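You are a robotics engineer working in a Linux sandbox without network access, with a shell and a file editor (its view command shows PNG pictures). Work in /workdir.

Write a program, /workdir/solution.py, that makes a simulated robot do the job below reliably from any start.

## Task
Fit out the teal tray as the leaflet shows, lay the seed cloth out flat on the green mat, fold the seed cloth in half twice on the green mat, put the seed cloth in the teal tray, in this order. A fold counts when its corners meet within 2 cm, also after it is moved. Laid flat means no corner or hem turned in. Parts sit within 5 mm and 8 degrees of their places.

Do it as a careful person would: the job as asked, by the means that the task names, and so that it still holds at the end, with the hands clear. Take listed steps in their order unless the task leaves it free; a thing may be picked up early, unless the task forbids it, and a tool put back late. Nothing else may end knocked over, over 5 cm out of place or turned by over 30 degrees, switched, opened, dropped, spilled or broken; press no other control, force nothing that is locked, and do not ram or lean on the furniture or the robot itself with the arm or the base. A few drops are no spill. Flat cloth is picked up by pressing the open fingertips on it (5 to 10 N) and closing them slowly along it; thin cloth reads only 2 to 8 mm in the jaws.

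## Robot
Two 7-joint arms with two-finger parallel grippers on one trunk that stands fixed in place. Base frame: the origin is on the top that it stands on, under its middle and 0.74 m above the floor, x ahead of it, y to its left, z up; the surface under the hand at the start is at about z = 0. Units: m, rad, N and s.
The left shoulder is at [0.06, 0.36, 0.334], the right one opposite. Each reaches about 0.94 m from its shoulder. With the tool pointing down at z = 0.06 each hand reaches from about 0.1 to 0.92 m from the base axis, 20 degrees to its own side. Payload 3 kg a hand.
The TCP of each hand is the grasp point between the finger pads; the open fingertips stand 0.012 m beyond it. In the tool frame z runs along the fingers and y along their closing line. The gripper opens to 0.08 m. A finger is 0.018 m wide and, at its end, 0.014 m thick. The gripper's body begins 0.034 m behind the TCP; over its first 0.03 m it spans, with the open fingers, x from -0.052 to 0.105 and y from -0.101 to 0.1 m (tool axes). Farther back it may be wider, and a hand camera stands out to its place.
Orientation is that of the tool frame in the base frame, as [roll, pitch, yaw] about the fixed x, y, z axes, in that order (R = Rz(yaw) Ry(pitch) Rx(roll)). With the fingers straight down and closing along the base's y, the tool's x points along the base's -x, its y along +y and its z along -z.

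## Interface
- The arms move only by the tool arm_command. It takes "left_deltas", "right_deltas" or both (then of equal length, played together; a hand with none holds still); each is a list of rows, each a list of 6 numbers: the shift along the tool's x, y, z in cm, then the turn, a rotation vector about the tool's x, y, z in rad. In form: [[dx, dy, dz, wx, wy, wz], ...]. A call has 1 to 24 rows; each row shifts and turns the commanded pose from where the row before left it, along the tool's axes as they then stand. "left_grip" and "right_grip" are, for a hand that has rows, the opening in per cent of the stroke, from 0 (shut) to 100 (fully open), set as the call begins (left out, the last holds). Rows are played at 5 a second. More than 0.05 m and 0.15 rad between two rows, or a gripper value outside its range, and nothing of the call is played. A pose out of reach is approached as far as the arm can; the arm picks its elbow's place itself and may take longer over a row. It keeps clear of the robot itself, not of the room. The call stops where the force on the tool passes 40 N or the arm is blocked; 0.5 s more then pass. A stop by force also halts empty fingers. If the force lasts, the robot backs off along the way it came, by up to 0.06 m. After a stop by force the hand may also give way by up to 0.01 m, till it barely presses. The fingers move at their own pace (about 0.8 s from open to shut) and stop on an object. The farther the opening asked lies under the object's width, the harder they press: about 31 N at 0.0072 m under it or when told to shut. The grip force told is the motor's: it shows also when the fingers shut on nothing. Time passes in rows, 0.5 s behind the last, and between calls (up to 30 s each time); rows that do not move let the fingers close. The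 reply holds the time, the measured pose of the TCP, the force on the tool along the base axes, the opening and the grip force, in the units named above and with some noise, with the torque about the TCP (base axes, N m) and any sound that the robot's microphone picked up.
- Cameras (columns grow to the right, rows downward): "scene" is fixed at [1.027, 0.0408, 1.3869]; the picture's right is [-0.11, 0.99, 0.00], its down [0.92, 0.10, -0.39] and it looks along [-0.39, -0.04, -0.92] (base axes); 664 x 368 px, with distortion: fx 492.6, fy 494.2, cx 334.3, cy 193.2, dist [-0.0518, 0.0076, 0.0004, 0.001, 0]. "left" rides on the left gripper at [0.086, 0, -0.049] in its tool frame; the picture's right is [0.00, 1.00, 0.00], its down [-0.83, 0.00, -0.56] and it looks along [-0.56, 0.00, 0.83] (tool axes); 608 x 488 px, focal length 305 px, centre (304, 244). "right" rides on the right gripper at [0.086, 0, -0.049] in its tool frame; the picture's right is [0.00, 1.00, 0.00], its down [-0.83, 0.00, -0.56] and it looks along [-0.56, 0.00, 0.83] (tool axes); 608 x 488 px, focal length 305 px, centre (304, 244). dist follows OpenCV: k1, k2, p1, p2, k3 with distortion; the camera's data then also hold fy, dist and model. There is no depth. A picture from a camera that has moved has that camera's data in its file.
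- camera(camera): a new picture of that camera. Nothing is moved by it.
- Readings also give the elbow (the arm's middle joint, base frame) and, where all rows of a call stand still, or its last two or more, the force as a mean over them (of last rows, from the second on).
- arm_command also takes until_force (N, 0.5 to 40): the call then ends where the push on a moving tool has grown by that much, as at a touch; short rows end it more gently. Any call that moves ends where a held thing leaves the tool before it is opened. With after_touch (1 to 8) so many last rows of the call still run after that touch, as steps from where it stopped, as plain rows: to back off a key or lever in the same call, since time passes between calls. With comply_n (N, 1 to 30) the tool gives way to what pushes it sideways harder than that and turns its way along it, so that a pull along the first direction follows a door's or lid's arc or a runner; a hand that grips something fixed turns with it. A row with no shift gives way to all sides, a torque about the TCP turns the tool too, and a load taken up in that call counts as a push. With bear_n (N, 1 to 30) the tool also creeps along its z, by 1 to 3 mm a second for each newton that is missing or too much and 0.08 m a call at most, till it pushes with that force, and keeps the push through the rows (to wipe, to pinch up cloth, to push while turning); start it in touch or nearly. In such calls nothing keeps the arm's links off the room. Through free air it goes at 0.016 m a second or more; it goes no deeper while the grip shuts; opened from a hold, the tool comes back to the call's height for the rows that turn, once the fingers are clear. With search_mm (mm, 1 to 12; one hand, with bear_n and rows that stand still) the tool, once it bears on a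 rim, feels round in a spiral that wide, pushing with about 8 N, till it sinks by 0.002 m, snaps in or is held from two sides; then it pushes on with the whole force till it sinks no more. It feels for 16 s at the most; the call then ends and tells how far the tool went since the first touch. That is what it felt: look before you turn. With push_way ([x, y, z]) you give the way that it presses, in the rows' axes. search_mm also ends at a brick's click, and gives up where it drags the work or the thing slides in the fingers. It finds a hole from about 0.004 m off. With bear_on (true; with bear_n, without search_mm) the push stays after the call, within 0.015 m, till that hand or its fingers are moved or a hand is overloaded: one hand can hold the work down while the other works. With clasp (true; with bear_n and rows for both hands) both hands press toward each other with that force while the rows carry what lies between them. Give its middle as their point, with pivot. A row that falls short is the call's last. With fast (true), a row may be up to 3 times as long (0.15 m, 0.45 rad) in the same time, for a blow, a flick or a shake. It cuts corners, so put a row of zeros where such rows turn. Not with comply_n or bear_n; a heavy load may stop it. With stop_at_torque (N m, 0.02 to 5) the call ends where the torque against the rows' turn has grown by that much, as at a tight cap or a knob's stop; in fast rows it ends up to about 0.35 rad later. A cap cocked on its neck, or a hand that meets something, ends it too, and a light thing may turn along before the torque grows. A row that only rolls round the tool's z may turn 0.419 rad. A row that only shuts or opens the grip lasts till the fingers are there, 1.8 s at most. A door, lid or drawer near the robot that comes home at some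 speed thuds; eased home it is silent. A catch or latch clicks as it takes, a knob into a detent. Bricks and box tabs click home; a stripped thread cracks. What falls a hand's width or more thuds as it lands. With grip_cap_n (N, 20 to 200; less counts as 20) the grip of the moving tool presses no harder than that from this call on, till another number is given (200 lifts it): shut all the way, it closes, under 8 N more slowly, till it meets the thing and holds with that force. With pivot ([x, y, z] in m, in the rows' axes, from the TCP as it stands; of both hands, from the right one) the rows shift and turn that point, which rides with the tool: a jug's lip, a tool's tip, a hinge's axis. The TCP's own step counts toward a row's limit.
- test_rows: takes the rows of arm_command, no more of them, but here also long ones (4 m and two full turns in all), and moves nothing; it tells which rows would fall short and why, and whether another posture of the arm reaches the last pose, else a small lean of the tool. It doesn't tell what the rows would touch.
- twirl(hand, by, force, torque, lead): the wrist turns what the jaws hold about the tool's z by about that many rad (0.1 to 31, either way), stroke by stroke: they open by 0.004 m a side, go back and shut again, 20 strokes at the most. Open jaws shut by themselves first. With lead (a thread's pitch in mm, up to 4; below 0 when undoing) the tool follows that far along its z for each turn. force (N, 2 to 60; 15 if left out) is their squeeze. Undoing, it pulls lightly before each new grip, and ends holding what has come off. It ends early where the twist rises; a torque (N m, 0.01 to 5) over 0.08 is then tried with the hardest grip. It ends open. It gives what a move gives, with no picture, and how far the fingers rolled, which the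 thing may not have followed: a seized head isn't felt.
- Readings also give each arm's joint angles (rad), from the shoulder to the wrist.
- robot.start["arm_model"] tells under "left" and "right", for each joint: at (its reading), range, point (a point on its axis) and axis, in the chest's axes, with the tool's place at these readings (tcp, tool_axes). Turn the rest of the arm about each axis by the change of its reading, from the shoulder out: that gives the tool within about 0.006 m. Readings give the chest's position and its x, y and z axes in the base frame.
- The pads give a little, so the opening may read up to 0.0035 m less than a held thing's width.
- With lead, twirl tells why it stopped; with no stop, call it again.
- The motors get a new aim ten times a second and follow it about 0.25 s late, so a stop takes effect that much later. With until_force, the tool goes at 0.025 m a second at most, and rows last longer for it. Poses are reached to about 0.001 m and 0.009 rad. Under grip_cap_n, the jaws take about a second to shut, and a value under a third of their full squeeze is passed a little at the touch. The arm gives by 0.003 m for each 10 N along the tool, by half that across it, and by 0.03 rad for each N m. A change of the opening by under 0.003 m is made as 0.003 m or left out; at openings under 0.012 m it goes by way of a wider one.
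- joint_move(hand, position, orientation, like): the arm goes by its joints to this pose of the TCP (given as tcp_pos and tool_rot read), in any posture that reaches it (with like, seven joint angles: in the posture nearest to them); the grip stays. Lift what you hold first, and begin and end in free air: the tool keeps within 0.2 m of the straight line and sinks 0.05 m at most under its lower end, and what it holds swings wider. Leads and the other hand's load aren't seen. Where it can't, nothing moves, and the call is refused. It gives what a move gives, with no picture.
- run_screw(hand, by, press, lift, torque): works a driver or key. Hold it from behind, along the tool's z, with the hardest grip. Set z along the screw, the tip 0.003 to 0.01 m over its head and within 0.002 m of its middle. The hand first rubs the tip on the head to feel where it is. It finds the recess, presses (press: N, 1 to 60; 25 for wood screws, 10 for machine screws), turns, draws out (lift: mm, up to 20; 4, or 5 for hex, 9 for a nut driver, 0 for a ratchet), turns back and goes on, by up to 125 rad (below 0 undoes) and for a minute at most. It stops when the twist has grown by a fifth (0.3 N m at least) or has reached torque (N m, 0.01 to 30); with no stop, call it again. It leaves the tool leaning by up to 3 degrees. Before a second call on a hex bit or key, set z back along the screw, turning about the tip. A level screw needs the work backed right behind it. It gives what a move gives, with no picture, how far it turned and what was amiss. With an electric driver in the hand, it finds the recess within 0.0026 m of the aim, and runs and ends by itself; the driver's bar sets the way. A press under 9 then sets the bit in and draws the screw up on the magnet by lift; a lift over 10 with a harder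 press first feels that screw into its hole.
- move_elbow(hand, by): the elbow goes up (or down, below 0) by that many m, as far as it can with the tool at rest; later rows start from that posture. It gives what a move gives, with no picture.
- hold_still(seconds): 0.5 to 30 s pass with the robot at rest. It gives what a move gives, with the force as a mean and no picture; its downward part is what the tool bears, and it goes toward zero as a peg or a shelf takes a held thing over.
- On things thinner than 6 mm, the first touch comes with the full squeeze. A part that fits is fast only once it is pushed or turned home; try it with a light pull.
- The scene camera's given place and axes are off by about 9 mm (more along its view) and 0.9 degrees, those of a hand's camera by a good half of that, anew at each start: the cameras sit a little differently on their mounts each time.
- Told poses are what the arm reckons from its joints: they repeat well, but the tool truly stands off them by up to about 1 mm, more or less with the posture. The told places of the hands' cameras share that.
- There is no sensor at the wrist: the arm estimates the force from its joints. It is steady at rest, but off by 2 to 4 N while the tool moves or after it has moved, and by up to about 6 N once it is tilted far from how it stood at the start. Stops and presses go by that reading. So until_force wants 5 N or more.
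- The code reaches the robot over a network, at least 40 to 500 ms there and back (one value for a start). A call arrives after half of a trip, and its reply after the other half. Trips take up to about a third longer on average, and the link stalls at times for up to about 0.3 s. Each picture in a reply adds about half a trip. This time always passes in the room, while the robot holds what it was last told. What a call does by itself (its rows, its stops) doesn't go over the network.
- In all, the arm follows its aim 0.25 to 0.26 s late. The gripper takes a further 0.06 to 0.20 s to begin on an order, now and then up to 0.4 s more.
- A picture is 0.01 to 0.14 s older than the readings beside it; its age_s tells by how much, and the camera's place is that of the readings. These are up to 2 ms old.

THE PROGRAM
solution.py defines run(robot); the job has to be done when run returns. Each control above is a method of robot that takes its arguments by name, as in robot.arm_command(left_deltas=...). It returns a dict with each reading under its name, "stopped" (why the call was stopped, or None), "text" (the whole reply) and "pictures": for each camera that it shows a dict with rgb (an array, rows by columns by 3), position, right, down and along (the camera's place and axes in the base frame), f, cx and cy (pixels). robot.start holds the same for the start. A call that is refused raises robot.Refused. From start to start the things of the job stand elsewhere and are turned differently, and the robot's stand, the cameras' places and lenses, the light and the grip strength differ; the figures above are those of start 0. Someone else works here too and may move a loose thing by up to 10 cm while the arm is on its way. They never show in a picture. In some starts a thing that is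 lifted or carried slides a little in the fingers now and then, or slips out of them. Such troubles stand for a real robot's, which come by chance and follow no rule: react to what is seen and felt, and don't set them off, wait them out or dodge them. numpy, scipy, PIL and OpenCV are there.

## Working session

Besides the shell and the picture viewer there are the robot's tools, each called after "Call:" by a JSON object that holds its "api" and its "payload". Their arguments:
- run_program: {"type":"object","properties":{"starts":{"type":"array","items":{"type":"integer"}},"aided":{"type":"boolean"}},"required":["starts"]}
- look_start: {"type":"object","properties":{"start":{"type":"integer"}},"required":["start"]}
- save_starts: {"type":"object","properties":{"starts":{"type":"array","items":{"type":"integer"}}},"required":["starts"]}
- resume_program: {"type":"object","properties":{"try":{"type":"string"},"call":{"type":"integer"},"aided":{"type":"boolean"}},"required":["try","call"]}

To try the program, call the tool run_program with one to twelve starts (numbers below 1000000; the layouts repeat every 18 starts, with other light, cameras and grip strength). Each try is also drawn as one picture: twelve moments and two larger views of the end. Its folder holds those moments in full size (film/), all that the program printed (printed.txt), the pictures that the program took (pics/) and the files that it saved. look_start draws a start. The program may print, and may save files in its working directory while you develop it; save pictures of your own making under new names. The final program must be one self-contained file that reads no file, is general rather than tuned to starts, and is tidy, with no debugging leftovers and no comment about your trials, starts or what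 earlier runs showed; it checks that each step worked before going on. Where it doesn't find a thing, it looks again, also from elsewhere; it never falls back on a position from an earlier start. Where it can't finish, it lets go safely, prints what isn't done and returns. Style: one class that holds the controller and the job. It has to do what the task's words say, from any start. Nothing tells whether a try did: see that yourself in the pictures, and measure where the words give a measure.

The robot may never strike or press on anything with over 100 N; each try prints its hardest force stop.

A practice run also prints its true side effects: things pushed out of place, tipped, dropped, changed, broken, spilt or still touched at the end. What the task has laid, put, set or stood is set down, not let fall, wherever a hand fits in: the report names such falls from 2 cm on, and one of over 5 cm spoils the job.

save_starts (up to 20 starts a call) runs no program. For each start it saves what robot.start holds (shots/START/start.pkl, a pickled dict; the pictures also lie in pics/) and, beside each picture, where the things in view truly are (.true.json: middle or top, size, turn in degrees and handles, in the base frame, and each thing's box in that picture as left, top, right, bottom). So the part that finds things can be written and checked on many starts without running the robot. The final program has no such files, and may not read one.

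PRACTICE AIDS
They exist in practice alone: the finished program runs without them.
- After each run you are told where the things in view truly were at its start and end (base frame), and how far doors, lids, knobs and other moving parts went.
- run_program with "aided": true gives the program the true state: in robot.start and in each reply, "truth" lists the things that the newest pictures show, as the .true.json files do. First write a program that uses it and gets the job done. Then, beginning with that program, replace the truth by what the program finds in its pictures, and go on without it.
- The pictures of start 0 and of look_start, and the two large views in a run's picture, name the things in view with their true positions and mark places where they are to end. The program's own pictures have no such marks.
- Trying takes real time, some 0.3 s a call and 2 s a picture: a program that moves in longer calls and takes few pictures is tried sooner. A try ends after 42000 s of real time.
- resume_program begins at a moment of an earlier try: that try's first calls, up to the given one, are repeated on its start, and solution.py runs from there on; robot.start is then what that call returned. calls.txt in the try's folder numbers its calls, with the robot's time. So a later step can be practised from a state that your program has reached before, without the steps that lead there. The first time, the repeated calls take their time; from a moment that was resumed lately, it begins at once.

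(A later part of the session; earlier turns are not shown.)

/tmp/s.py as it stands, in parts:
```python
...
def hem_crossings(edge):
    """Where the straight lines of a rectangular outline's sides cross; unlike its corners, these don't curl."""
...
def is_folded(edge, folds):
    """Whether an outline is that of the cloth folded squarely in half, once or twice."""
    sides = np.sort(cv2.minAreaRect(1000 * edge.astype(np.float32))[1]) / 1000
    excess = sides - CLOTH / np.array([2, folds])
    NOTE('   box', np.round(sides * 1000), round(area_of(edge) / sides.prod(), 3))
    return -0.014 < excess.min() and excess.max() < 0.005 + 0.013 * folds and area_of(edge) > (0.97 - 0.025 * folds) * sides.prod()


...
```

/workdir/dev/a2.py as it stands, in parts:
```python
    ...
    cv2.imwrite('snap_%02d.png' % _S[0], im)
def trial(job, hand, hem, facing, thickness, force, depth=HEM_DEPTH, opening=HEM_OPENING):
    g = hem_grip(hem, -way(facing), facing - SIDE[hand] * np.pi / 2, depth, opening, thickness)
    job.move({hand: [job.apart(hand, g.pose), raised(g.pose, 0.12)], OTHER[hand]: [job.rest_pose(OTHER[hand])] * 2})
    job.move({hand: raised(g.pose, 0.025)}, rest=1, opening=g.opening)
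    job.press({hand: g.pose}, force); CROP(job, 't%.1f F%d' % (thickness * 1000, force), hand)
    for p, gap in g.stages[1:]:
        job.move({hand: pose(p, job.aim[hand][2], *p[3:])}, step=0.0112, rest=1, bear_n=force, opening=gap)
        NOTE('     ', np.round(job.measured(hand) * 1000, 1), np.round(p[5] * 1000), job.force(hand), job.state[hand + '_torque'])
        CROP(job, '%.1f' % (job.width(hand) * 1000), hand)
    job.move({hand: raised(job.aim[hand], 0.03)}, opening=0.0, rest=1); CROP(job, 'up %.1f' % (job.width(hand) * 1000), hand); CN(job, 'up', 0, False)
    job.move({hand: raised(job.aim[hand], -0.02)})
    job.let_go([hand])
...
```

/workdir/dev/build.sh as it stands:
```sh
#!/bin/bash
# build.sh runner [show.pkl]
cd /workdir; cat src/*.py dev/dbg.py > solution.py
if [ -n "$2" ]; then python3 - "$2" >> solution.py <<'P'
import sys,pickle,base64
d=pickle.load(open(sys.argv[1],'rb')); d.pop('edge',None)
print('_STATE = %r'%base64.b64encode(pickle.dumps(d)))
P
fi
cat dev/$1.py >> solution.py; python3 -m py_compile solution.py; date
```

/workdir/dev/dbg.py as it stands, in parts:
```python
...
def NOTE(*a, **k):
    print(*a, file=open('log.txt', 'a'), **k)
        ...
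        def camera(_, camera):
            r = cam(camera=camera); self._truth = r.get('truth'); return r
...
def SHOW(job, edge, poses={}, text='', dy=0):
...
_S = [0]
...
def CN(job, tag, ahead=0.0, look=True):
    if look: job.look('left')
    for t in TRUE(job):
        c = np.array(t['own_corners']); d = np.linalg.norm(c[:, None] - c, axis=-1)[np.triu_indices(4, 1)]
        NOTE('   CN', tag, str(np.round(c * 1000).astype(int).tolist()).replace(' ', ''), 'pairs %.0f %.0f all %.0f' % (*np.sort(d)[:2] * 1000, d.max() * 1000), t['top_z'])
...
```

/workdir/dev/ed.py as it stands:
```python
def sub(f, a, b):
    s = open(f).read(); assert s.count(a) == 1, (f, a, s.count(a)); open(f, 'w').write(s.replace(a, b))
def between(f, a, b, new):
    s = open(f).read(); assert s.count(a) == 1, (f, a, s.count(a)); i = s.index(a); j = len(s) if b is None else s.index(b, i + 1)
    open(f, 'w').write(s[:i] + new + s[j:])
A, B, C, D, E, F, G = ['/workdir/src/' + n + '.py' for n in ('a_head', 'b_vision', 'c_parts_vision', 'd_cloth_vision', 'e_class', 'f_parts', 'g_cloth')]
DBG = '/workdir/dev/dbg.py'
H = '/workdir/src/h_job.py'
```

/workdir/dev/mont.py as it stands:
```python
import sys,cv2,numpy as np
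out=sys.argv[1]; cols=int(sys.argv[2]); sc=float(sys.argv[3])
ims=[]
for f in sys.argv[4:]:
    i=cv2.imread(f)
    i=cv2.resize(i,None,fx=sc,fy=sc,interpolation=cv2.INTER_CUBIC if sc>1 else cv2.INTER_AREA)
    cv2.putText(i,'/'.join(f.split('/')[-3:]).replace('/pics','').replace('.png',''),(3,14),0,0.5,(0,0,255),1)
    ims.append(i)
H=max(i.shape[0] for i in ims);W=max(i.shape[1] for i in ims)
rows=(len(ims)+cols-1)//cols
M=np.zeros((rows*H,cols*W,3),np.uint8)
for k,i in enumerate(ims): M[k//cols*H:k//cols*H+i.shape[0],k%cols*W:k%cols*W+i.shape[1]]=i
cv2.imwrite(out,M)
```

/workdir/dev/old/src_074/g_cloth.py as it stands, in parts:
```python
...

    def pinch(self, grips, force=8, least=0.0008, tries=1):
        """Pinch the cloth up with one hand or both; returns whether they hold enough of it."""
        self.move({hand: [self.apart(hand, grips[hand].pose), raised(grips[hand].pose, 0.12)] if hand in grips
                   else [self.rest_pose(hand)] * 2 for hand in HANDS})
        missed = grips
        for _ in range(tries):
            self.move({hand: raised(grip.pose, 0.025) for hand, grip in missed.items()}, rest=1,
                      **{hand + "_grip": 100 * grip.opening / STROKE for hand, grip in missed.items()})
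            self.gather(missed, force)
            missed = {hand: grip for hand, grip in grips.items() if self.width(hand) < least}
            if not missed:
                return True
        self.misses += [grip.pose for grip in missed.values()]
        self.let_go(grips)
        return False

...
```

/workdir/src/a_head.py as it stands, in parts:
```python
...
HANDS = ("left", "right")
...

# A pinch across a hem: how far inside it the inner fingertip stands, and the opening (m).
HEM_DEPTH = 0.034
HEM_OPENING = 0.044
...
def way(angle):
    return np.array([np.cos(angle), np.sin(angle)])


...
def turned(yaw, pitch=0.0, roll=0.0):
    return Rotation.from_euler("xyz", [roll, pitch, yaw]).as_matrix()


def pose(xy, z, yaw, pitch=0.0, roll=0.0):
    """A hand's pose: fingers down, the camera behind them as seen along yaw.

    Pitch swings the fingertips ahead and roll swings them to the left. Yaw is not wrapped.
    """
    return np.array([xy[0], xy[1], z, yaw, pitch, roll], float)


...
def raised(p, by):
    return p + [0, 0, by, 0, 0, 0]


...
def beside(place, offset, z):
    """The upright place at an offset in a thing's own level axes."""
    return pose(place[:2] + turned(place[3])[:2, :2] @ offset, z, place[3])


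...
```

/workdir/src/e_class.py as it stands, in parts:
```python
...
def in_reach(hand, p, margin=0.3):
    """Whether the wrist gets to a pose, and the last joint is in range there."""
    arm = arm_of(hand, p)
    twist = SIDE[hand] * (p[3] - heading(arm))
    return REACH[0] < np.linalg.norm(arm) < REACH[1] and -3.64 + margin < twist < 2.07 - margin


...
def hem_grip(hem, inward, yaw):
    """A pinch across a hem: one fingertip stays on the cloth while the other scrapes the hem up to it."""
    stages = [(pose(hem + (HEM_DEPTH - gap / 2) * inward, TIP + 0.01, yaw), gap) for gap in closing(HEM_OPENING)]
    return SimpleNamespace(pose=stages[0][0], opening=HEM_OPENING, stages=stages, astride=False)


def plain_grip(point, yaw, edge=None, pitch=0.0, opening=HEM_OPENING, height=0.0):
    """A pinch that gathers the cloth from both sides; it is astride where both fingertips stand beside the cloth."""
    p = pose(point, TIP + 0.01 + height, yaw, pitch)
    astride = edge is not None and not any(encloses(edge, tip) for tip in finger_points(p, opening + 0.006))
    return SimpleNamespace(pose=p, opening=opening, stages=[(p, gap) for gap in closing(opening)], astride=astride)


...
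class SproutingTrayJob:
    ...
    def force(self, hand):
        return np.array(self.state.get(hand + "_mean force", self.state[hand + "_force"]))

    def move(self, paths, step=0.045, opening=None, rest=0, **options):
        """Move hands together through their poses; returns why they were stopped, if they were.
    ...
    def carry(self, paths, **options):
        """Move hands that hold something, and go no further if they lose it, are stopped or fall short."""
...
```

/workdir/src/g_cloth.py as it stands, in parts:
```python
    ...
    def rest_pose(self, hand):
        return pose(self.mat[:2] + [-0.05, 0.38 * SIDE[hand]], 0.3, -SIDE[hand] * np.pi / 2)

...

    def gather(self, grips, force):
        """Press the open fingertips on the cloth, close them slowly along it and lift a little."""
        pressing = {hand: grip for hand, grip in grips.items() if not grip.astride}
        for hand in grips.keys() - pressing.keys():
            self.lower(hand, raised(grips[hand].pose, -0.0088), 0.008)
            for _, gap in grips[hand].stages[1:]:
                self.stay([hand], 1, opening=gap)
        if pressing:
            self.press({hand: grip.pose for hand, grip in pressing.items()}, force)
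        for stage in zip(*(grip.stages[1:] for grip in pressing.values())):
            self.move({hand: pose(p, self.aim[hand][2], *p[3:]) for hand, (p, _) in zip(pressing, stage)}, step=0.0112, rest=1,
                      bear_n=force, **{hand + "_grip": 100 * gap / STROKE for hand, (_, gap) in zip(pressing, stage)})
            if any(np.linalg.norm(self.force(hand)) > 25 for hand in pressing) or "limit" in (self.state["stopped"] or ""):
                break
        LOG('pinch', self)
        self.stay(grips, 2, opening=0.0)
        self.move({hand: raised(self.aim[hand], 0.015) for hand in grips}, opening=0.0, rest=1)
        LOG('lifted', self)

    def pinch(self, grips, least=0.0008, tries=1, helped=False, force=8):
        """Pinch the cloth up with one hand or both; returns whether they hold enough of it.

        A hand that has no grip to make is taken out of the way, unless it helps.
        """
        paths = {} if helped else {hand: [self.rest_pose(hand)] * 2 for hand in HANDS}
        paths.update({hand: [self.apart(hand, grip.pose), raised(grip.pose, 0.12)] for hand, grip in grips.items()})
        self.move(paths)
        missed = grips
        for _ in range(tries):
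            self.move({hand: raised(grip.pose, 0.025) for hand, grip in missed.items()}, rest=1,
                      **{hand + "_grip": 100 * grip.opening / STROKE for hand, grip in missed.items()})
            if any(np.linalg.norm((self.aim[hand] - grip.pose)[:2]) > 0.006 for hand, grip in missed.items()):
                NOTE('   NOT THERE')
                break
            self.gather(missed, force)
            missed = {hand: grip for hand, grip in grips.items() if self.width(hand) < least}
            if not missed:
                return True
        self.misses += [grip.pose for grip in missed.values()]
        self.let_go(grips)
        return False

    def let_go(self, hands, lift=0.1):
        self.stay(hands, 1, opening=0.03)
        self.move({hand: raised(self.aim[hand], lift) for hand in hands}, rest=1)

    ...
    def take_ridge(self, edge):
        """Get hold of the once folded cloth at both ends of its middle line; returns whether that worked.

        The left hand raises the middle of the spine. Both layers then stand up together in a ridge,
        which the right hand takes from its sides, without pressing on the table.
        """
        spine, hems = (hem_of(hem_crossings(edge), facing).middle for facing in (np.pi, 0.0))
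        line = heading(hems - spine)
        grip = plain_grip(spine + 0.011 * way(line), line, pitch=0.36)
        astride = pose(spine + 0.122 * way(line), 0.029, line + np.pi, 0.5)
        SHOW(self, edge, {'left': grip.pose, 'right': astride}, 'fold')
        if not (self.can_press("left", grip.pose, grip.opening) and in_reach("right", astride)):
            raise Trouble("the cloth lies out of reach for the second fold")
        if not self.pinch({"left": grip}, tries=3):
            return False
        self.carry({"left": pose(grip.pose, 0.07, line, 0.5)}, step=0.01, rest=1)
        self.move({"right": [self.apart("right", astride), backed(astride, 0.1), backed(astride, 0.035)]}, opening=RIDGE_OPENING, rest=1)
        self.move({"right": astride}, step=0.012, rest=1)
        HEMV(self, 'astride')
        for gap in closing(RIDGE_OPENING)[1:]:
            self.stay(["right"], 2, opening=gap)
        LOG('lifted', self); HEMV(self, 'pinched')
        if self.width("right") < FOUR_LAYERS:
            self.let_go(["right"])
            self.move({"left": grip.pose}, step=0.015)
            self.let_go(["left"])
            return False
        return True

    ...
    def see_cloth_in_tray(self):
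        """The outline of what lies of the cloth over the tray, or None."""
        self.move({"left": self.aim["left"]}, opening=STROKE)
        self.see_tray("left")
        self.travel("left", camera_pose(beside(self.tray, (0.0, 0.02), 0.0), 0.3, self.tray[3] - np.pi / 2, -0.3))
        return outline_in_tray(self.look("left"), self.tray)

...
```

View /workdir/v/a.png

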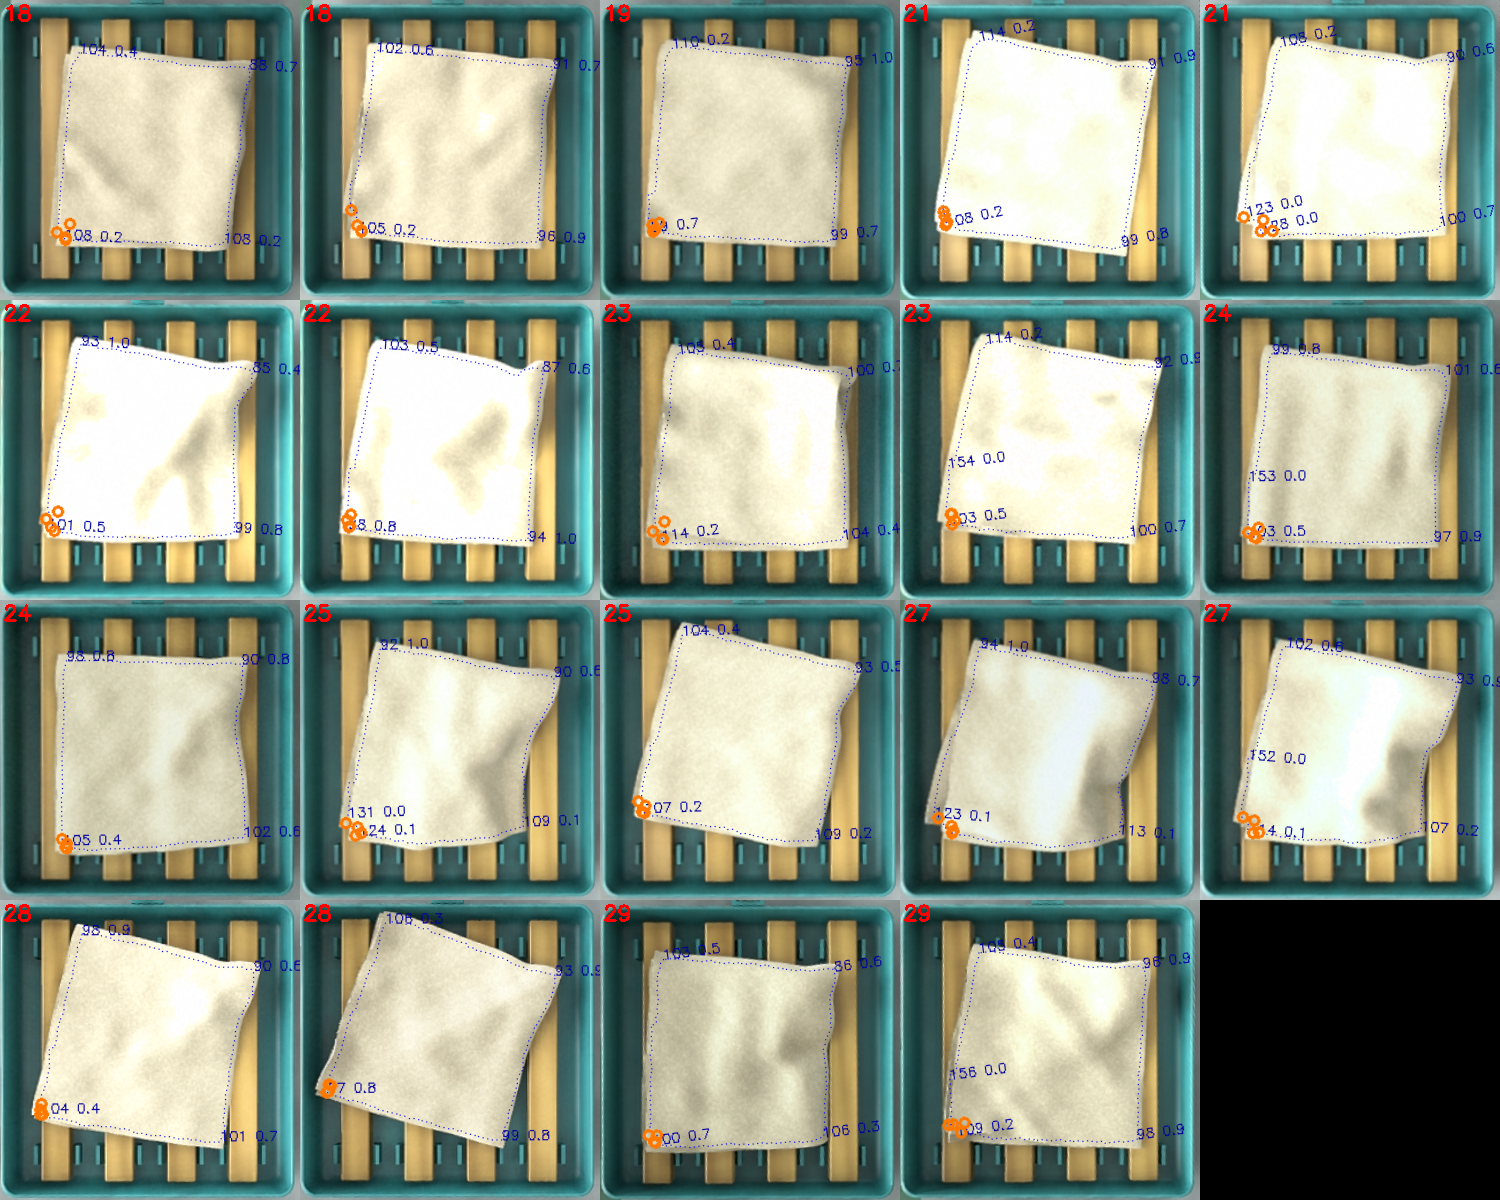

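```bash
cd /workdir && python3 - <<'P'
import sys; sys.path.insert(0,'dev')
from ed import *
sub(G,'''            if any(np.linalg.norm(self.force(hand)) > 25 for hand in pressing) or "limit" in (self.state["stopped"] or ""):
                break
''','''            jammed = [hand for hand in pressing if np.linalg.norm(self.force(hand)) > 25 or "limit" in (self.state["stopped"] or "")]
            if jammed:
                self.move({hand: raised(self.aim[hand], 0.003) for hand in jammed})
                break
''')
sub(G,'''        astride = pose(spine + 0.122 * way(line), 0.029, line + np.pi, 0.5)
''','''        for pitch in (0.5, 0.45, 0.4, 0.35):
            astride = pose(spine + 0.122 * way(line), 0.029, line + np.pi, pitch)
            if in_reach("right", astride):
                break
''')
sub(G,'''    def gather(self, grips, force):''','''    def gather(self, grips):''')
sub(G,'''for hand, grip in pressing.items()}, force)''','''for hand, grip in pressing.items()}, PINCH_FORCE)''')
sub(G,'''                      bear_n=force, **{hand + "_grip"''','''                      bear_n=PINCH_FORCE, **{hand + "_grip"''')
sub(G,'''tries=1, helped=False, force=8):
        """Pinch the cloth up with one hand or both; returns whether they hold enough of it.

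        A hand that has no grip to make is taken out of the way, unless it helps.
        """
        paths = {} if helped else {hand: [self.rest_pose(hand)] * 2 for hand in HANDS}''','''tries=1):
        """Pinch the cloth up with one hand or both; returns whether they hold enough of it.

        A hand that has no grip to make is taken out of the way.
        """
        paths = {hand: [self.rest_pose(hand)] * 2 for hand in HANDS}''')
sub(G,"self.gather(missed, force)","self.gather(missed)")
sub(A,'''# A pinch across a hem''','''# How hard the fingertips press on cloth that they pinch up (N).
PINCH_FORCE = 8
# A pinch across a hem''')
sub(E,"opening=HEM_OPENING, height=0.0):","opening=HEM_OPENING):")
sub(E,"TIP + 0.01 + height,","TIP + 0.01,")
P
cat dev/callof.py dev/mk.sh; for s in 27 25 22 28; do grep -n -m3 "take$\|take area\|CN taken\|stowed " runs/108_start$s/log.txt | cut -c1-110;  grep -B3 -m1 "CN taken" runs/108_start$s/log.txt | cut -c1-130; done
```

```text
import sys,re
# call number of the look after fold 1, and the show file after it
for d in sys.argv[1:]:
    L=open('runs/'+d+'/log.txt').read().split('\n'); i=next(k for k,l in enumerate(L) if 'CN FOLDED' in l)
    t=float(next(l for l in L[i:] if ' pressed ' in l).split()[0]); sh=next(l for l in L[i:] if l.startswith('show')).split()[1]
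    c=[l.split() for l in open('runs/'+d+'/calls.txt') if 'camera' in l and float(l.split()[1])<t]
    print(d,c[-1][0],'show',sh)
#!/bin/bash
# mk.sh state.pkl 'statement'
cd /workdir; (cat dev/g2.py; printf '\ndef run(robot):\n    job = RESUME(robot)\n    try:\n        %s\n    except Trouble as e:\n        NOTE("TROUBLE", e)\n' "$2") > dev/a1.py; dev/build.sh a1 $1
198:show 14 take area 0.26 open 0.27
202:   CN taken [[654,-81,4],[661,-79,6],[663,-81,7],[658,-82,8]] pairs 3 5 all 9 0.043
205: 865.5 stowed    l [463 395  48] F[ 0  1 -1] w3.3 g20 |  rt1446
 842.1 lowered   l [526  60  13] F[ 0  2 -1] w69.6 g0 |  rt1309
 853.6 pinch     l [526  60  13] F[0 2 0] w3.3 g20 | r [ 458 -374  299] F[0 0 0] w79.9 g0 |  rt1366
 856.0 lifted    l [526  60  28] F[ 0  1 -3] w3.3 g20 | r [ 458 -374  299] F[0 0 0] w79.9 g0 |  rt1382
   CN taken [[654,-81,4],[661,-79,6],[663,-81,7],[658,-82,8]] pairs 3 5 all 9 0.043
171:show 8 take area 0.25 open 0.26
175:   CN taken [[650,-181,1],[652,-181,6],[657,-181,4],[656,-178,3]] pairs 3 5 all 8 0.044
178: 676.6 stowed    l [465 302  48] F[ 2 -2  1] w3.3 g45 |  rt1292
 655.4 lowered   l [526 -41  13] F[-1 -1  1] w70.0 g0 |  rt1180
 666.4 pinch     l [526 -41  13] F[-1 -2  1] w3.3 g46 | r [ 462 -474  300] F[1 1 0] w79.5 g0 |  rt1217
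 668.4 lifted    l [526 -40  28] F[-1 -2  1] w3.3 g46 | r [ 462 -474  300] F[1 1 0] w79.5 g0 |  rt1227
   CN taken [[650,-181,1],[652,-181,6],[657,-181,4],[656,-178,3]] pairs 3 5 all 8 0.044
179:show 7 take area 0.26 open 0.27
183:   CN taken [[648,-38,1],[643,-32,7],[661,-31,5],[658,-34,4]] pairs 4 10 all 18 0.047
186: 712.6 stowed    l [472 438  47] F[-1  0  0] w3.6 g32 |  rt1211
 683.6 lowered   l [533 111  13] F[-1  0  0] w69.9 g0 |  rt1107
 701.5 pinch     l [533 111  13] F[-1  0  0] w5.7 g3 | r [ 460 -324  300] F[-1  0  0] w79.8 g0 |  rt1161
 704.0 lifted    l [532 111  28] F[-1  0  0] w4.2 g32 | r [ 460 -325  300] F[-1  0  0] w79.8 g0 |  rt1169
   CN taken [[648,-38,1],[643,-32,7],[661,-31,5],[658,-34,4]] pairs 4 10 all 18 0.047
262:show 15 take area 0.26 open 0.26
266:   CN taken [[661,-26,2],[659,-23,4],[657,-27,6],[649,-24,1]] pairs 4 5 all 12 0.048
269:1027.8 stowed    l [487 456  47] F[0 0 1] w3.6 g27 |  rt1671
1005.6 lowered   l [526 111  13] F[-1 -1  0] w70.0 g0 |  rt1537
1016.5 pinch     l [526 110  13] F[-1 -1  1] w3.6 g27 | r [ 461 -325  300] F[-1  1 -1] w79.6 g0 |  rt1590
1018.7 lifted    l [526 111  28] F[-1 -1 -1] w3.6 g27 | r [ 461 -325  300] F[-1  1 -1] w79.6 g0 |  rt1603
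   CN taken [[661,-26,2],[659,-23,4],[657,-27,6],[649,-24,1]] pairs 4 5 all 12 0.048
```

```bash
cd /workdir && awk '$2>855.5&&$2<856.5' runs/108_start27/calls.txt | cut -c1-60; awk '$2>668&&$2<668.8' runs/108_start25/calls.txt | cut -c1-60; awk '$2>703.6&&$2<704.4' runs/108_start22/calls.txt | cut -c1-60; awk '$2>1018.3&&$2<1019.1' runs/108_start28/calls.txt | cut -c1-60
cat > dev/g2.py <<'P'

def VIEW(job, tag):
    _S[0] += 1
    r = job.robot.camera(camera='right'); job._truth = r.get('truth') or job._truth
    im = np.ascontiguousarray(np.array(r['pictures']['right']['rgb'])[:330, 90:520, ::-1])
    cv2.putText(im, '%d %s' % (_S[0], tag), (3, 320), 0, 0.6, (0, 0, 255), 2)
    cv2.imwrite('snap_%02d.png' % _S[0], im); CN(job, tag, 0, False)
def STOW(self, path, watch=True, step=0.015):
    def in_tray(x, y, z, yaw, roll=0.0, pitch=0.0):
        return beside(self.tray, (x, y), z) + [0, 0, 0, yaw, pitch, roll]
    if watch: self.move({'right': pose(self.tray[:2] + [0.2, -0.33], 0.17, 2.05, 0.35)})
    CN(self, 'taken')
    if watch:
        for p in path:
            self.carry({'left': in_tray(*p)}, step=step); VIEW(self, 'w')
    else:
        self.carry({'left': [in_tray(*p) for p in path]}, step=step, rest=1)
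    self.let_go(['left'])
    edge = self.see_cloth_in_tray()
    CN(self, 'END', 0, False); self._views = self._views[-1:] * 2; SHOW(self, edge, {}, 'end', 0.25)
    NOTE('   in tray', is_folded(edge, 2), np.round(1000 * (hem_crossings(edge) - self.tray[:2]) @ turned(self.tray[3])[:2, :2]).tolist())
P
dev/mk.sh runs/108_start27/show_14.pkl 'STOW(job, [(0.06,-0.16,0.058,-1.5),(0.075,-0.105,0.057,-1.55),(0.09,-0.05,0.056,-1.6),(0.06,-0.031,0.054,-1.25,-0.125),(0.03,-0.012,0.052,-0.9,-0.25),(0.003,0.014,0.051,-0.86,-0.27),(-0.025,0.04,0.049,-0.82,-0.28),(-0.052,0.066,0.048,-0.78,-0.3)])'
```

```text
466 856.0 s arm_command
467 856.3 s camera
408 668.4 s arm_command
409 668.4 s camera
413 704.0 s arm_command
414 704.2 s camera
597 1018.7 s arm_command
598 1018.9 s camera
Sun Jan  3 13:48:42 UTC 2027
```

Call:
{"api": "resume_program", "payload": {"try": "108_start27", "call": 466, "aided": true}}

```text
start 27: the program ran to its end; ended at 894 s after 27 calls; force stops 0; side effects: none; picture: runs/112_start27/film.png
truly, at the start (base frame, m): teal tray middle [0.514, 0.329, 0.016], turned 95.0 degrees; bamboo lath middle [0.581, -0.47, 0.011], turned -138.0 degrees; bamboo lath middle [0.539, -0.342, 0.022], turned 90.0 degrees; bamboo lath middle [0.539, -0.288, 0.022], turned 90.0 degrees; bamboo lath middle [0.509, -0.213, 0.016], turned 76.0 degrees; seed cloth middle [0.452, -0.017, 0.021], its own corners [[0.558, -0.043, 0.018], [0.473, -0.025, 0.001], [0.359, -0.014, 0.001], [0.484, -0.042, 0.034]], 17% lying open; green mat top [0.51, 0.005, 0.0], turned 90.0 degrees; teal tray top [0.521, 0.33, 0.016], turned 95.0 degrees; parts board middle [0.509, -0.315, 0.014], turned 90.0 degrees
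truly, at the end (base frame, m): teal tray middle [0.514, 0.332, 0.016], turned 95.0 degrees; bamboo lath middle [0.526, 0.256, 0.01], turned -85.0 degrees; bamboo lath middle [0.522, 0.307, 0.01], turned 95.0 degrees; bamboo lath middle [0.517, 0.359, 0.01], turned 95.0 degrees; bamboo lath middle [0.513, 0.411, 0.01], turned 95.0 degrees; white seed label middle [0.399, 0.322, 0.053], turned 95.0 degrees; seed cloth middle [0.522, 0.324, 0.024], its own corners [[0.588, 0.242, 0.027], [0.598, 0.256, 0.02], [0.6, 0.255, 0.022], [0.594, 0.254, 0.023]], 24% lying open; green mat top [0.51, 0.005, 0.0], turned 90.0 degrees; teal tray top [0.52, 0.333, 0.016], turned 95.0 degrees; parts board middle [0.509, -0.315, 0.014], turned 90.0 degrees
```

```bash
cd /workdir; d=$(ls -d runs/* | sort | tail -1); echo $d; grep "CN\|in tray\|SHORT\|TROUB" $d/log.txt | cut -c1-150; python3 dev/mont.py v/a.png 4 1 $d/snap_*.png
```

```text
runs/112_start27
   CN taken [[654,-81,4],[661,-79,6],[663,-81,7],[658,-82,8]] pairs 3 5 all 9 0.043
   CN w [[596,-3,2],[602,-6,3],[602,-8,5],[598,-6,6]] pairs 3 5 all 8 0.072
   CN w [[595,53,3],[602,49,3],[602,47,5],[598,50,6]] pairs 3 5 all 9 0.07
   CN w [[611,101,4],[619,100,4],[619,98,5],[615,100,7]] pairs 2 5 all 9 0.07
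   CN w [[638,127,3],[648,131,2],[649,129,4],[645,130,5]] pairs 3 4 all 11 0.07
   CN w [[645,161,4],[656,172,4],[656,169,4],[650,168,7]] pairs 3 7 all 16 0.071
   CN w [[629,188,8],[639,199,17],[641,197,18],[634,194,26]] pairs 3 11 all 20 0.068
   CN w [[609,225,46],[620,231,33],[622,230,36],[618,229,37]] pairs 4 4 all 18 0.065
   CN w [[588,241,27],[597,256,19],[600,255,21],[594,254,22]] pairs 4 5 all 19 0.064
   CN END [[588,242,27],[598,256,20],[600,255,22],[594,254,23]] pairs 3 5 all 19 0.051
   in tray False [[-56.0, 90.0], [-88.0, -58.0], [77.0, -113.0], [80.0, 49.0]]
```

View /workdir/v/a.png

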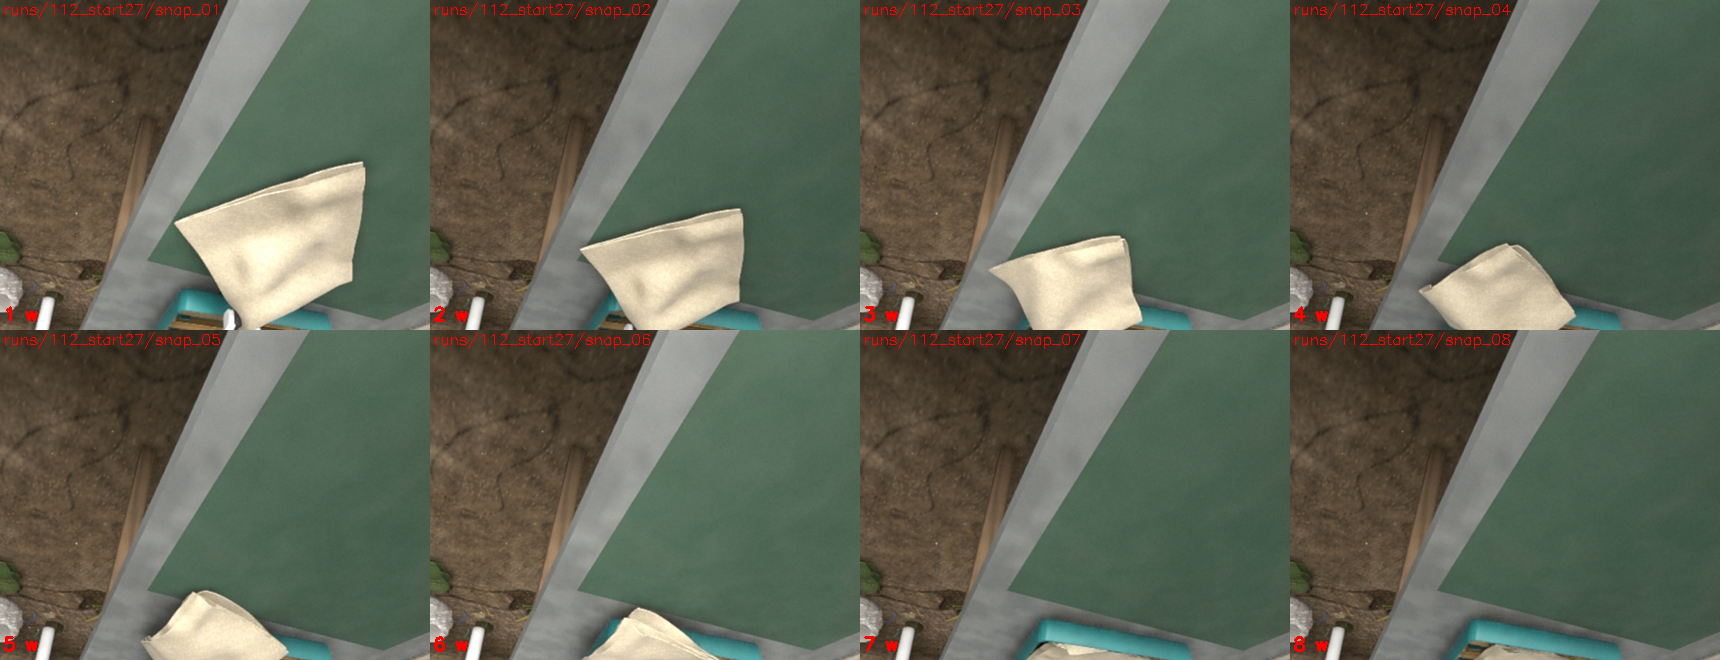

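```bash
cd /workdir && sed -i "s/\[:330, 90:520, ::-1\]/[::-1, ::-1, ::-1][:330, 130:520]/" dev/g2.py && python3 - <<'P'
import cv2,glob,numpy as np
fs=sorted(glob.glob('runs/112_start27/pics/*right.png'))[-8:]
ims=[cv2.resize(cv2.imread(f)[::-1,::-1][30:300,170:470],None,fx=1.4,fy=1.4) for f in fs]
cv2.imwrite('v/a.png',np.vstack([np.hstack(ims[:4]),np.hstack(ims[4:])]))
P
```

```text
(no output)
```

View /workdir/v/a.png

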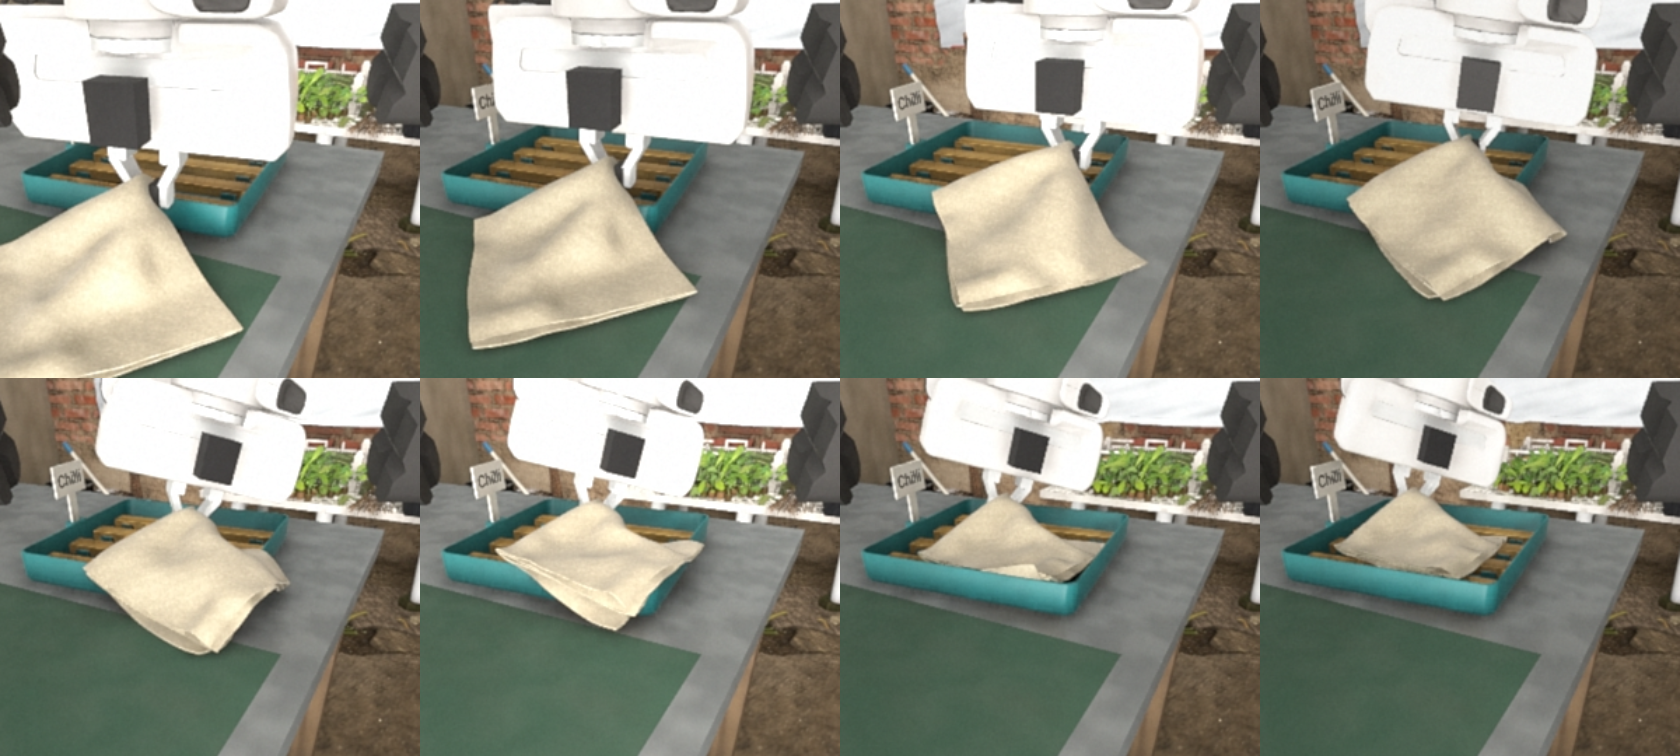

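```bash
cd /workdir && cat > dev/sv.sh <<'E'
#!/bin/bash
cd /workdir; d=$(ls -d runs/* | sort | tail -1); echo $d $(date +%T) $(grep "CN" $d/log.txt | awk '{print $(NF-1)}') top $(grep "CN END" $d/log.txt | awk '{print $NF}'); grep "in tray\|SHORT\|TROUB" $d/log.txt | cut -c1-150
python3 - $d <<'P'
import cv2,glob,sys,numpy as np
ims=[cv2.imread(f) for f in sorted(glob.glob(sys.argv[1]+'/snap*.png'))]
ims+=[cv2.imread(f)[80:410,130:520] for f in sorted(glob.glob(sys.argv[1]+'/show*.png'))[-1:]]
ims=[cv2.resize(i,(390,330)) for i in ims]; ims+=[ims[0]*0]*(-len(ims)%4)
cv2.imwrite('v/a.png',np.vstack([np.hstack(ims[i:i+4]) for i in range(0,len(ims),4)]))
P
E
chmod +x dev/sv.sh; dev/mk.sh runs/108_start27/show_14.pkl 'STOW(job, [(0.02,-0.28,0.1,-0.78),(0.08,-0.3,0.23,-0.78),(0.15,-0.15,0.225,-0.78),(0.09,-0.09,0.19,-0.78),(0.05,-0.05,0.14,-0.78),(0.0,0.005,0.09,-0.78,-0.15),(-0.056,0.062,0.048,-0.78,-0.3)])'
```

```text
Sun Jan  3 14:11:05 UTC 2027
```

Call:
{"api": "resume_program", "payload": {"try": "108_start27", "call": 466, "aided": true}}

```text
start 27: the program ran to its end; ended at 865 s after 6 calls; force stops 0; side effects: seed cloth is still touched; picture: runs/113_start27/film.png
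truly, at the start (base frame, m): teal tray middle [0.514, 0.329, 0.016], turned 95.0 degrees; bamboo lath middle [0.581, -0.47, 0.011], turned -138.0 degrees; bamboo lath middle [0.539, -0.342, 0.022], turned 90.0 degrees; bamboo lath middle [0.539, -0.288, 0.022], turned 90.0 degrees; bamboo lath middle [0.509, -0.213, 0.016], turned 76.0 degrees; seed cloth middle [0.452, -0.017, 0.021], its own corners [[0.558, -0.043, 0.018], [0.473, -0.025, 0.001], [0.359, -0.014, 0.001], [0.484, -0.042, 0.034]], 17% lying open; green mat top [0.51, 0.005, 0.0], turned 90.0 degrees; teal tray top [0.521, 0.33, 0.016], turned 95.0 degrees; parts board middle [0.509, -0.315, 0.014], turned 90.0 degrees
truly, at the end (base frame, m): teal tray middle [0.514, 0.332, 0.016], turned 95.0 degrees; bamboo lath middle [0.526, 0.256, 0.01], turned -85.0 degrees; bamboo lath middle [0.522, 0.307, 0.01], turned 95.0 degrees; bamboo lath middle [0.517, 0.359, 0.01], turned 95.0 degrees; bamboo lath middle [0.513, 0.411, 0.01], turned 95.0 degrees; white seed label middle [0.399, 0.323, 0.053], turned 95.0 degrees; seed cloth middle [0.602, 0.016, 0.056], its own corners [[0.639, -0.044, 0.002], [0.646, -0.042, 0.003], [0.648, -0.044, 0.004], [0.645, -0.046, 0.005]], 14% lying open; green mat top [0.51, 0.005, 0.0], turned 90.0 degrees; teal tray top [0.521, 0.333, 0.016], turned 95.0 degrees; parts board middle [0.509, -0.315, 0.014], turned 90.0 degrees; leaflet middle [0.163, -0.013, 0.133], turned 91.0 degrees
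```

```bash
/workdir/dev/sv.sh
```

```text
runs/113_start27 14:12:11 9 9 top
 864.6 SHORT left [ 0.626  0.042  0.23  -0.693  0.     0.   ] off 113 [ 0.44  0.44  0.09  2.02 -0.07  0.68 -0.11] [0.247, 0.2627, 0.584]  || left hand
TROUBLE a hand could not get to its place
```

View /workdir/v/a.png

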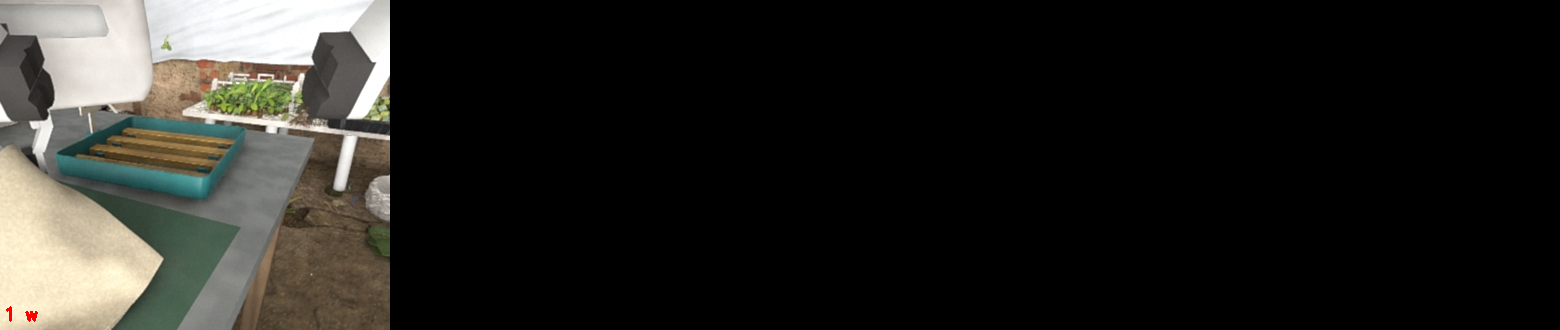

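```bash
cd /workdir && sed -i 's/\[0.2, -0.33\], 0.17, 2.05, 0.35/[0.12, -0.47], 0.14, 1.7, 0.45/; s/\[:330, 130:520\]/[:280, 140:470]/; s/(3, 320), 0, 0.6/(3, 270), 0, 0.6/' dev/g2.py; dev/mk.sh runs/108_start27/show_14.pkl 'STOW(job, [(0.03,-0.23,0.1,-0.78),(0.08,-0.2,0.23,-0.78),(0.15,-0.15,0.225,-0.78),(0.09,-0.09,0.19,-0.78),(0.05,-0.05,0.14,-0.78),(0.0,0.005,0.09,-0.78,-0.15),(-0.056,0.062,0.048,-0.78,-0.3)])'
```

```text
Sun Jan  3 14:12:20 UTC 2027
```

Call:
{"api": "resume_program", "payload": {"try": "108_start27", "call": 466, "aided": true}}

```text
start 27: the program ran to its end; ended at 894 s after 25 calls; force stops 0; side effects: none; picture: runs/114_start27/film.png
truly, at the start (base frame, m): teal tray middle [0.514, 0.329, 0.016], turned 95.0 degrees; bamboo lath middle [0.581, -0.47, 0.011], turned -138.0 degrees; bamboo lath middle [0.539, -0.342, 0.022], turned 90.0 degrees; bamboo lath middle [0.539, -0.288, 0.022], turned 90.0 degrees; bamboo lath middle [0.509, -0.213, 0.016], turned 76.0 degrees; seed cloth middle [0.452, -0.017, 0.021], its own corners [[0.558, -0.043, 0.018], [0.473, -0.025, 0.001], [0.359, -0.014, 0.001], [0.484, -0.042, 0.034]], 17% lying open; green mat top [0.51, 0.005, 0.0], turned 90.0 degrees; teal tray top [0.521, 0.33, 0.016], turned 95.0 degrees; parts board middle [0.509, -0.315, 0.014], turned 90.0 degrees
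truly, at the end (base frame, m): teal tray middle [0.514, 0.332, 0.016], turned 95.0 degrees; bamboo lath middle [0.526, 0.256, 0.01], turned -85.0 degrees; bamboo lath middle [0.522, 0.307, 0.01], turned 95.0 degrees; bamboo lath middle [0.517, 0.359, 0.01], turned 95.0 degrees; bamboo lath middle [0.513, 0.411, 0.01], turned 95.0 degrees; white seed label middle [0.399, 0.321, 0.053], turned 95.0 degrees; seed cloth middle [0.523, 0.325, 0.027], its own corners [[0.591, 0.251, 0.028], [0.604, 0.266, 0.019], [0.604, 0.264, 0.02], [0.597, 0.26, 0.021]], 22% lying open; green mat top [0.51, 0.005, 0.0], turned 90.0 degrees; teal tray top [0.52, 0.333, 0.016], turned 95.0 degrees; parts board middle [0.509, -0.315, 0.014], turned 90.0 degrees
```

```bash
/workdir/dev/sv.sh
```

```text
runs/114_start27 14:14:30 9 9 33 34 31 22 24 22 22 top 0.051
   in tray False [[-61.0, 84.0], [-85.0, -59.0], [75.0, -99.0], [89.0, 26.0]]
```

View /workdir/v/a.png

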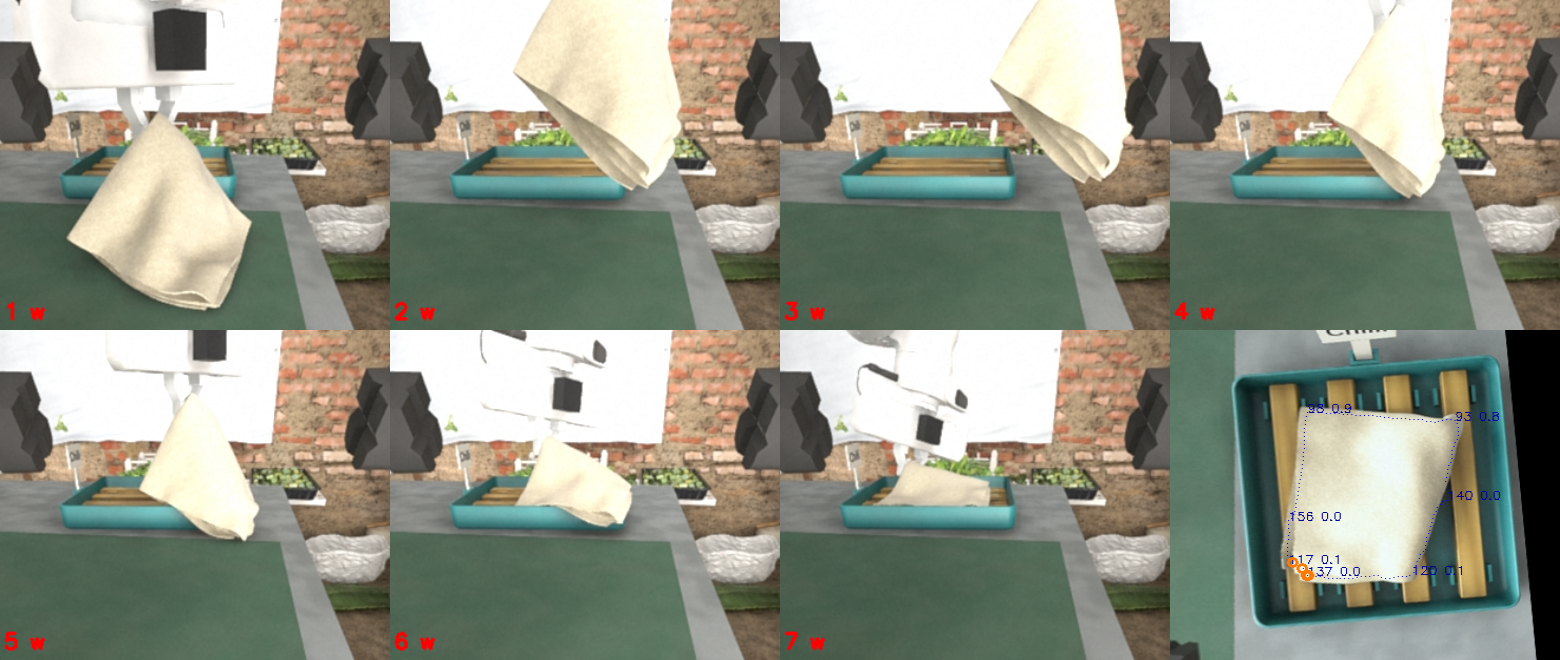

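```bash
cd /workdir && dev/mk.sh runs/108_start27/show_14.pkl 'STOW(job, [(0.05,-0.165,0.056,-1.3),(0.05,-0.11,0.056,-1.35),(0.03,-0.06,0.054,-1.3),(0.0,-0.005,0.05,-1.15,-0.1),(-0.046,0.072,0.048,-1.05,-0.3)], False)'
```

```text
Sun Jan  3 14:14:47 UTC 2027
```

Call:
{"api": "resume_program", "payload": {"try": "108_start27", "call": 466, "aided": true}}

```text
start 27: the program ran to its end; ended at 881 s after 12 calls; force stops 0; side effects: none; picture: runs/115_start27/film.png
truly, at the start (base frame, m): teal tray middle [0.514, 0.329, 0.016], turned 95.0 degrees; bamboo lath middle [0.581, -0.47, 0.011], turned -138.0 degrees; bamboo lath middle [0.539, -0.342, 0.022], turned 90.0 degrees; bamboo lath middle [0.539, -0.288, 0.022], turned 90.0 degrees; bamboo lath middle [0.509, -0.213, 0.016], turned 76.0 degrees; seed cloth middle [0.452, -0.017, 0.021], its own corners [[0.558, -0.043, 0.018], [0.473, -0.025, 0.001], [0.359, -0.014, 0.001], [0.484, -0.042, 0.034]], 17% lying open; green mat top [0.51, 0.005, 0.0], turned 90.0 degrees; teal tray top [0.521, 0.33, 0.016], turned 95.0 degrees; parts board middle [0.509, -0.315, 0.014], turned 90.0 degrees
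truly, at the end (base frame, m): teal tray middle [0.514, 0.332, 0.016], turned 95.0 degrees; bamboo lath middle [0.526, 0.256, 0.01], turned -85.0 degrees; bamboo lath middle [0.522, 0.307, 0.01], turned 95.0 degrees; bamboo lath middle [0.517, 0.359, 0.01], turned 95.0 degrees; bamboo lath middle [0.513, 0.411, 0.01], turned 95.0 degrees; white seed label middle [0.399, 0.322, 0.053], turned 95.0 degrees; seed cloth middle [0.51, 0.316, 0.024], its own corners [[0.557, 0.224, 0.027], [0.569, 0.235, 0.021], [0.571, 0.231, 0.023], [0.564, 0.232, 0.023]], 25% lying open; green mat top [0.51, 0.005, 0.0], turned 90.0 degrees; teal tray top [0.52, 0.333, 0.016], turned 95.0 degrees; parts board middle [0.509, -0.315, 0.014], turned 90.0 degrees
```

```bash
cd /workdir; dev/sv.sh; cp v/a.png v/b1.png; dev/mk.sh runs/108_start27/show_14.pkl 'STOW(job, [(0.11,-0.19,0.045,-1.7),(0.115,-0.15,0.056,-1.6),(0.1,-0.11,0.056,-1.4),(0.05,-0.05,0.054,-1.15),(0.0,0.005,0.05,-1.0,-0.15),(-0.054,0.064,0.048,-0.9,-0.3)], False)'
```

```text
runs/115_start27 14:16:21 9 17 top 0.047
   in tray False [[-48.0, 86.0], [-111.0, -45.0], [46.0, -130.0], [81.0, 38.0]]
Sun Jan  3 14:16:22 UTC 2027
```

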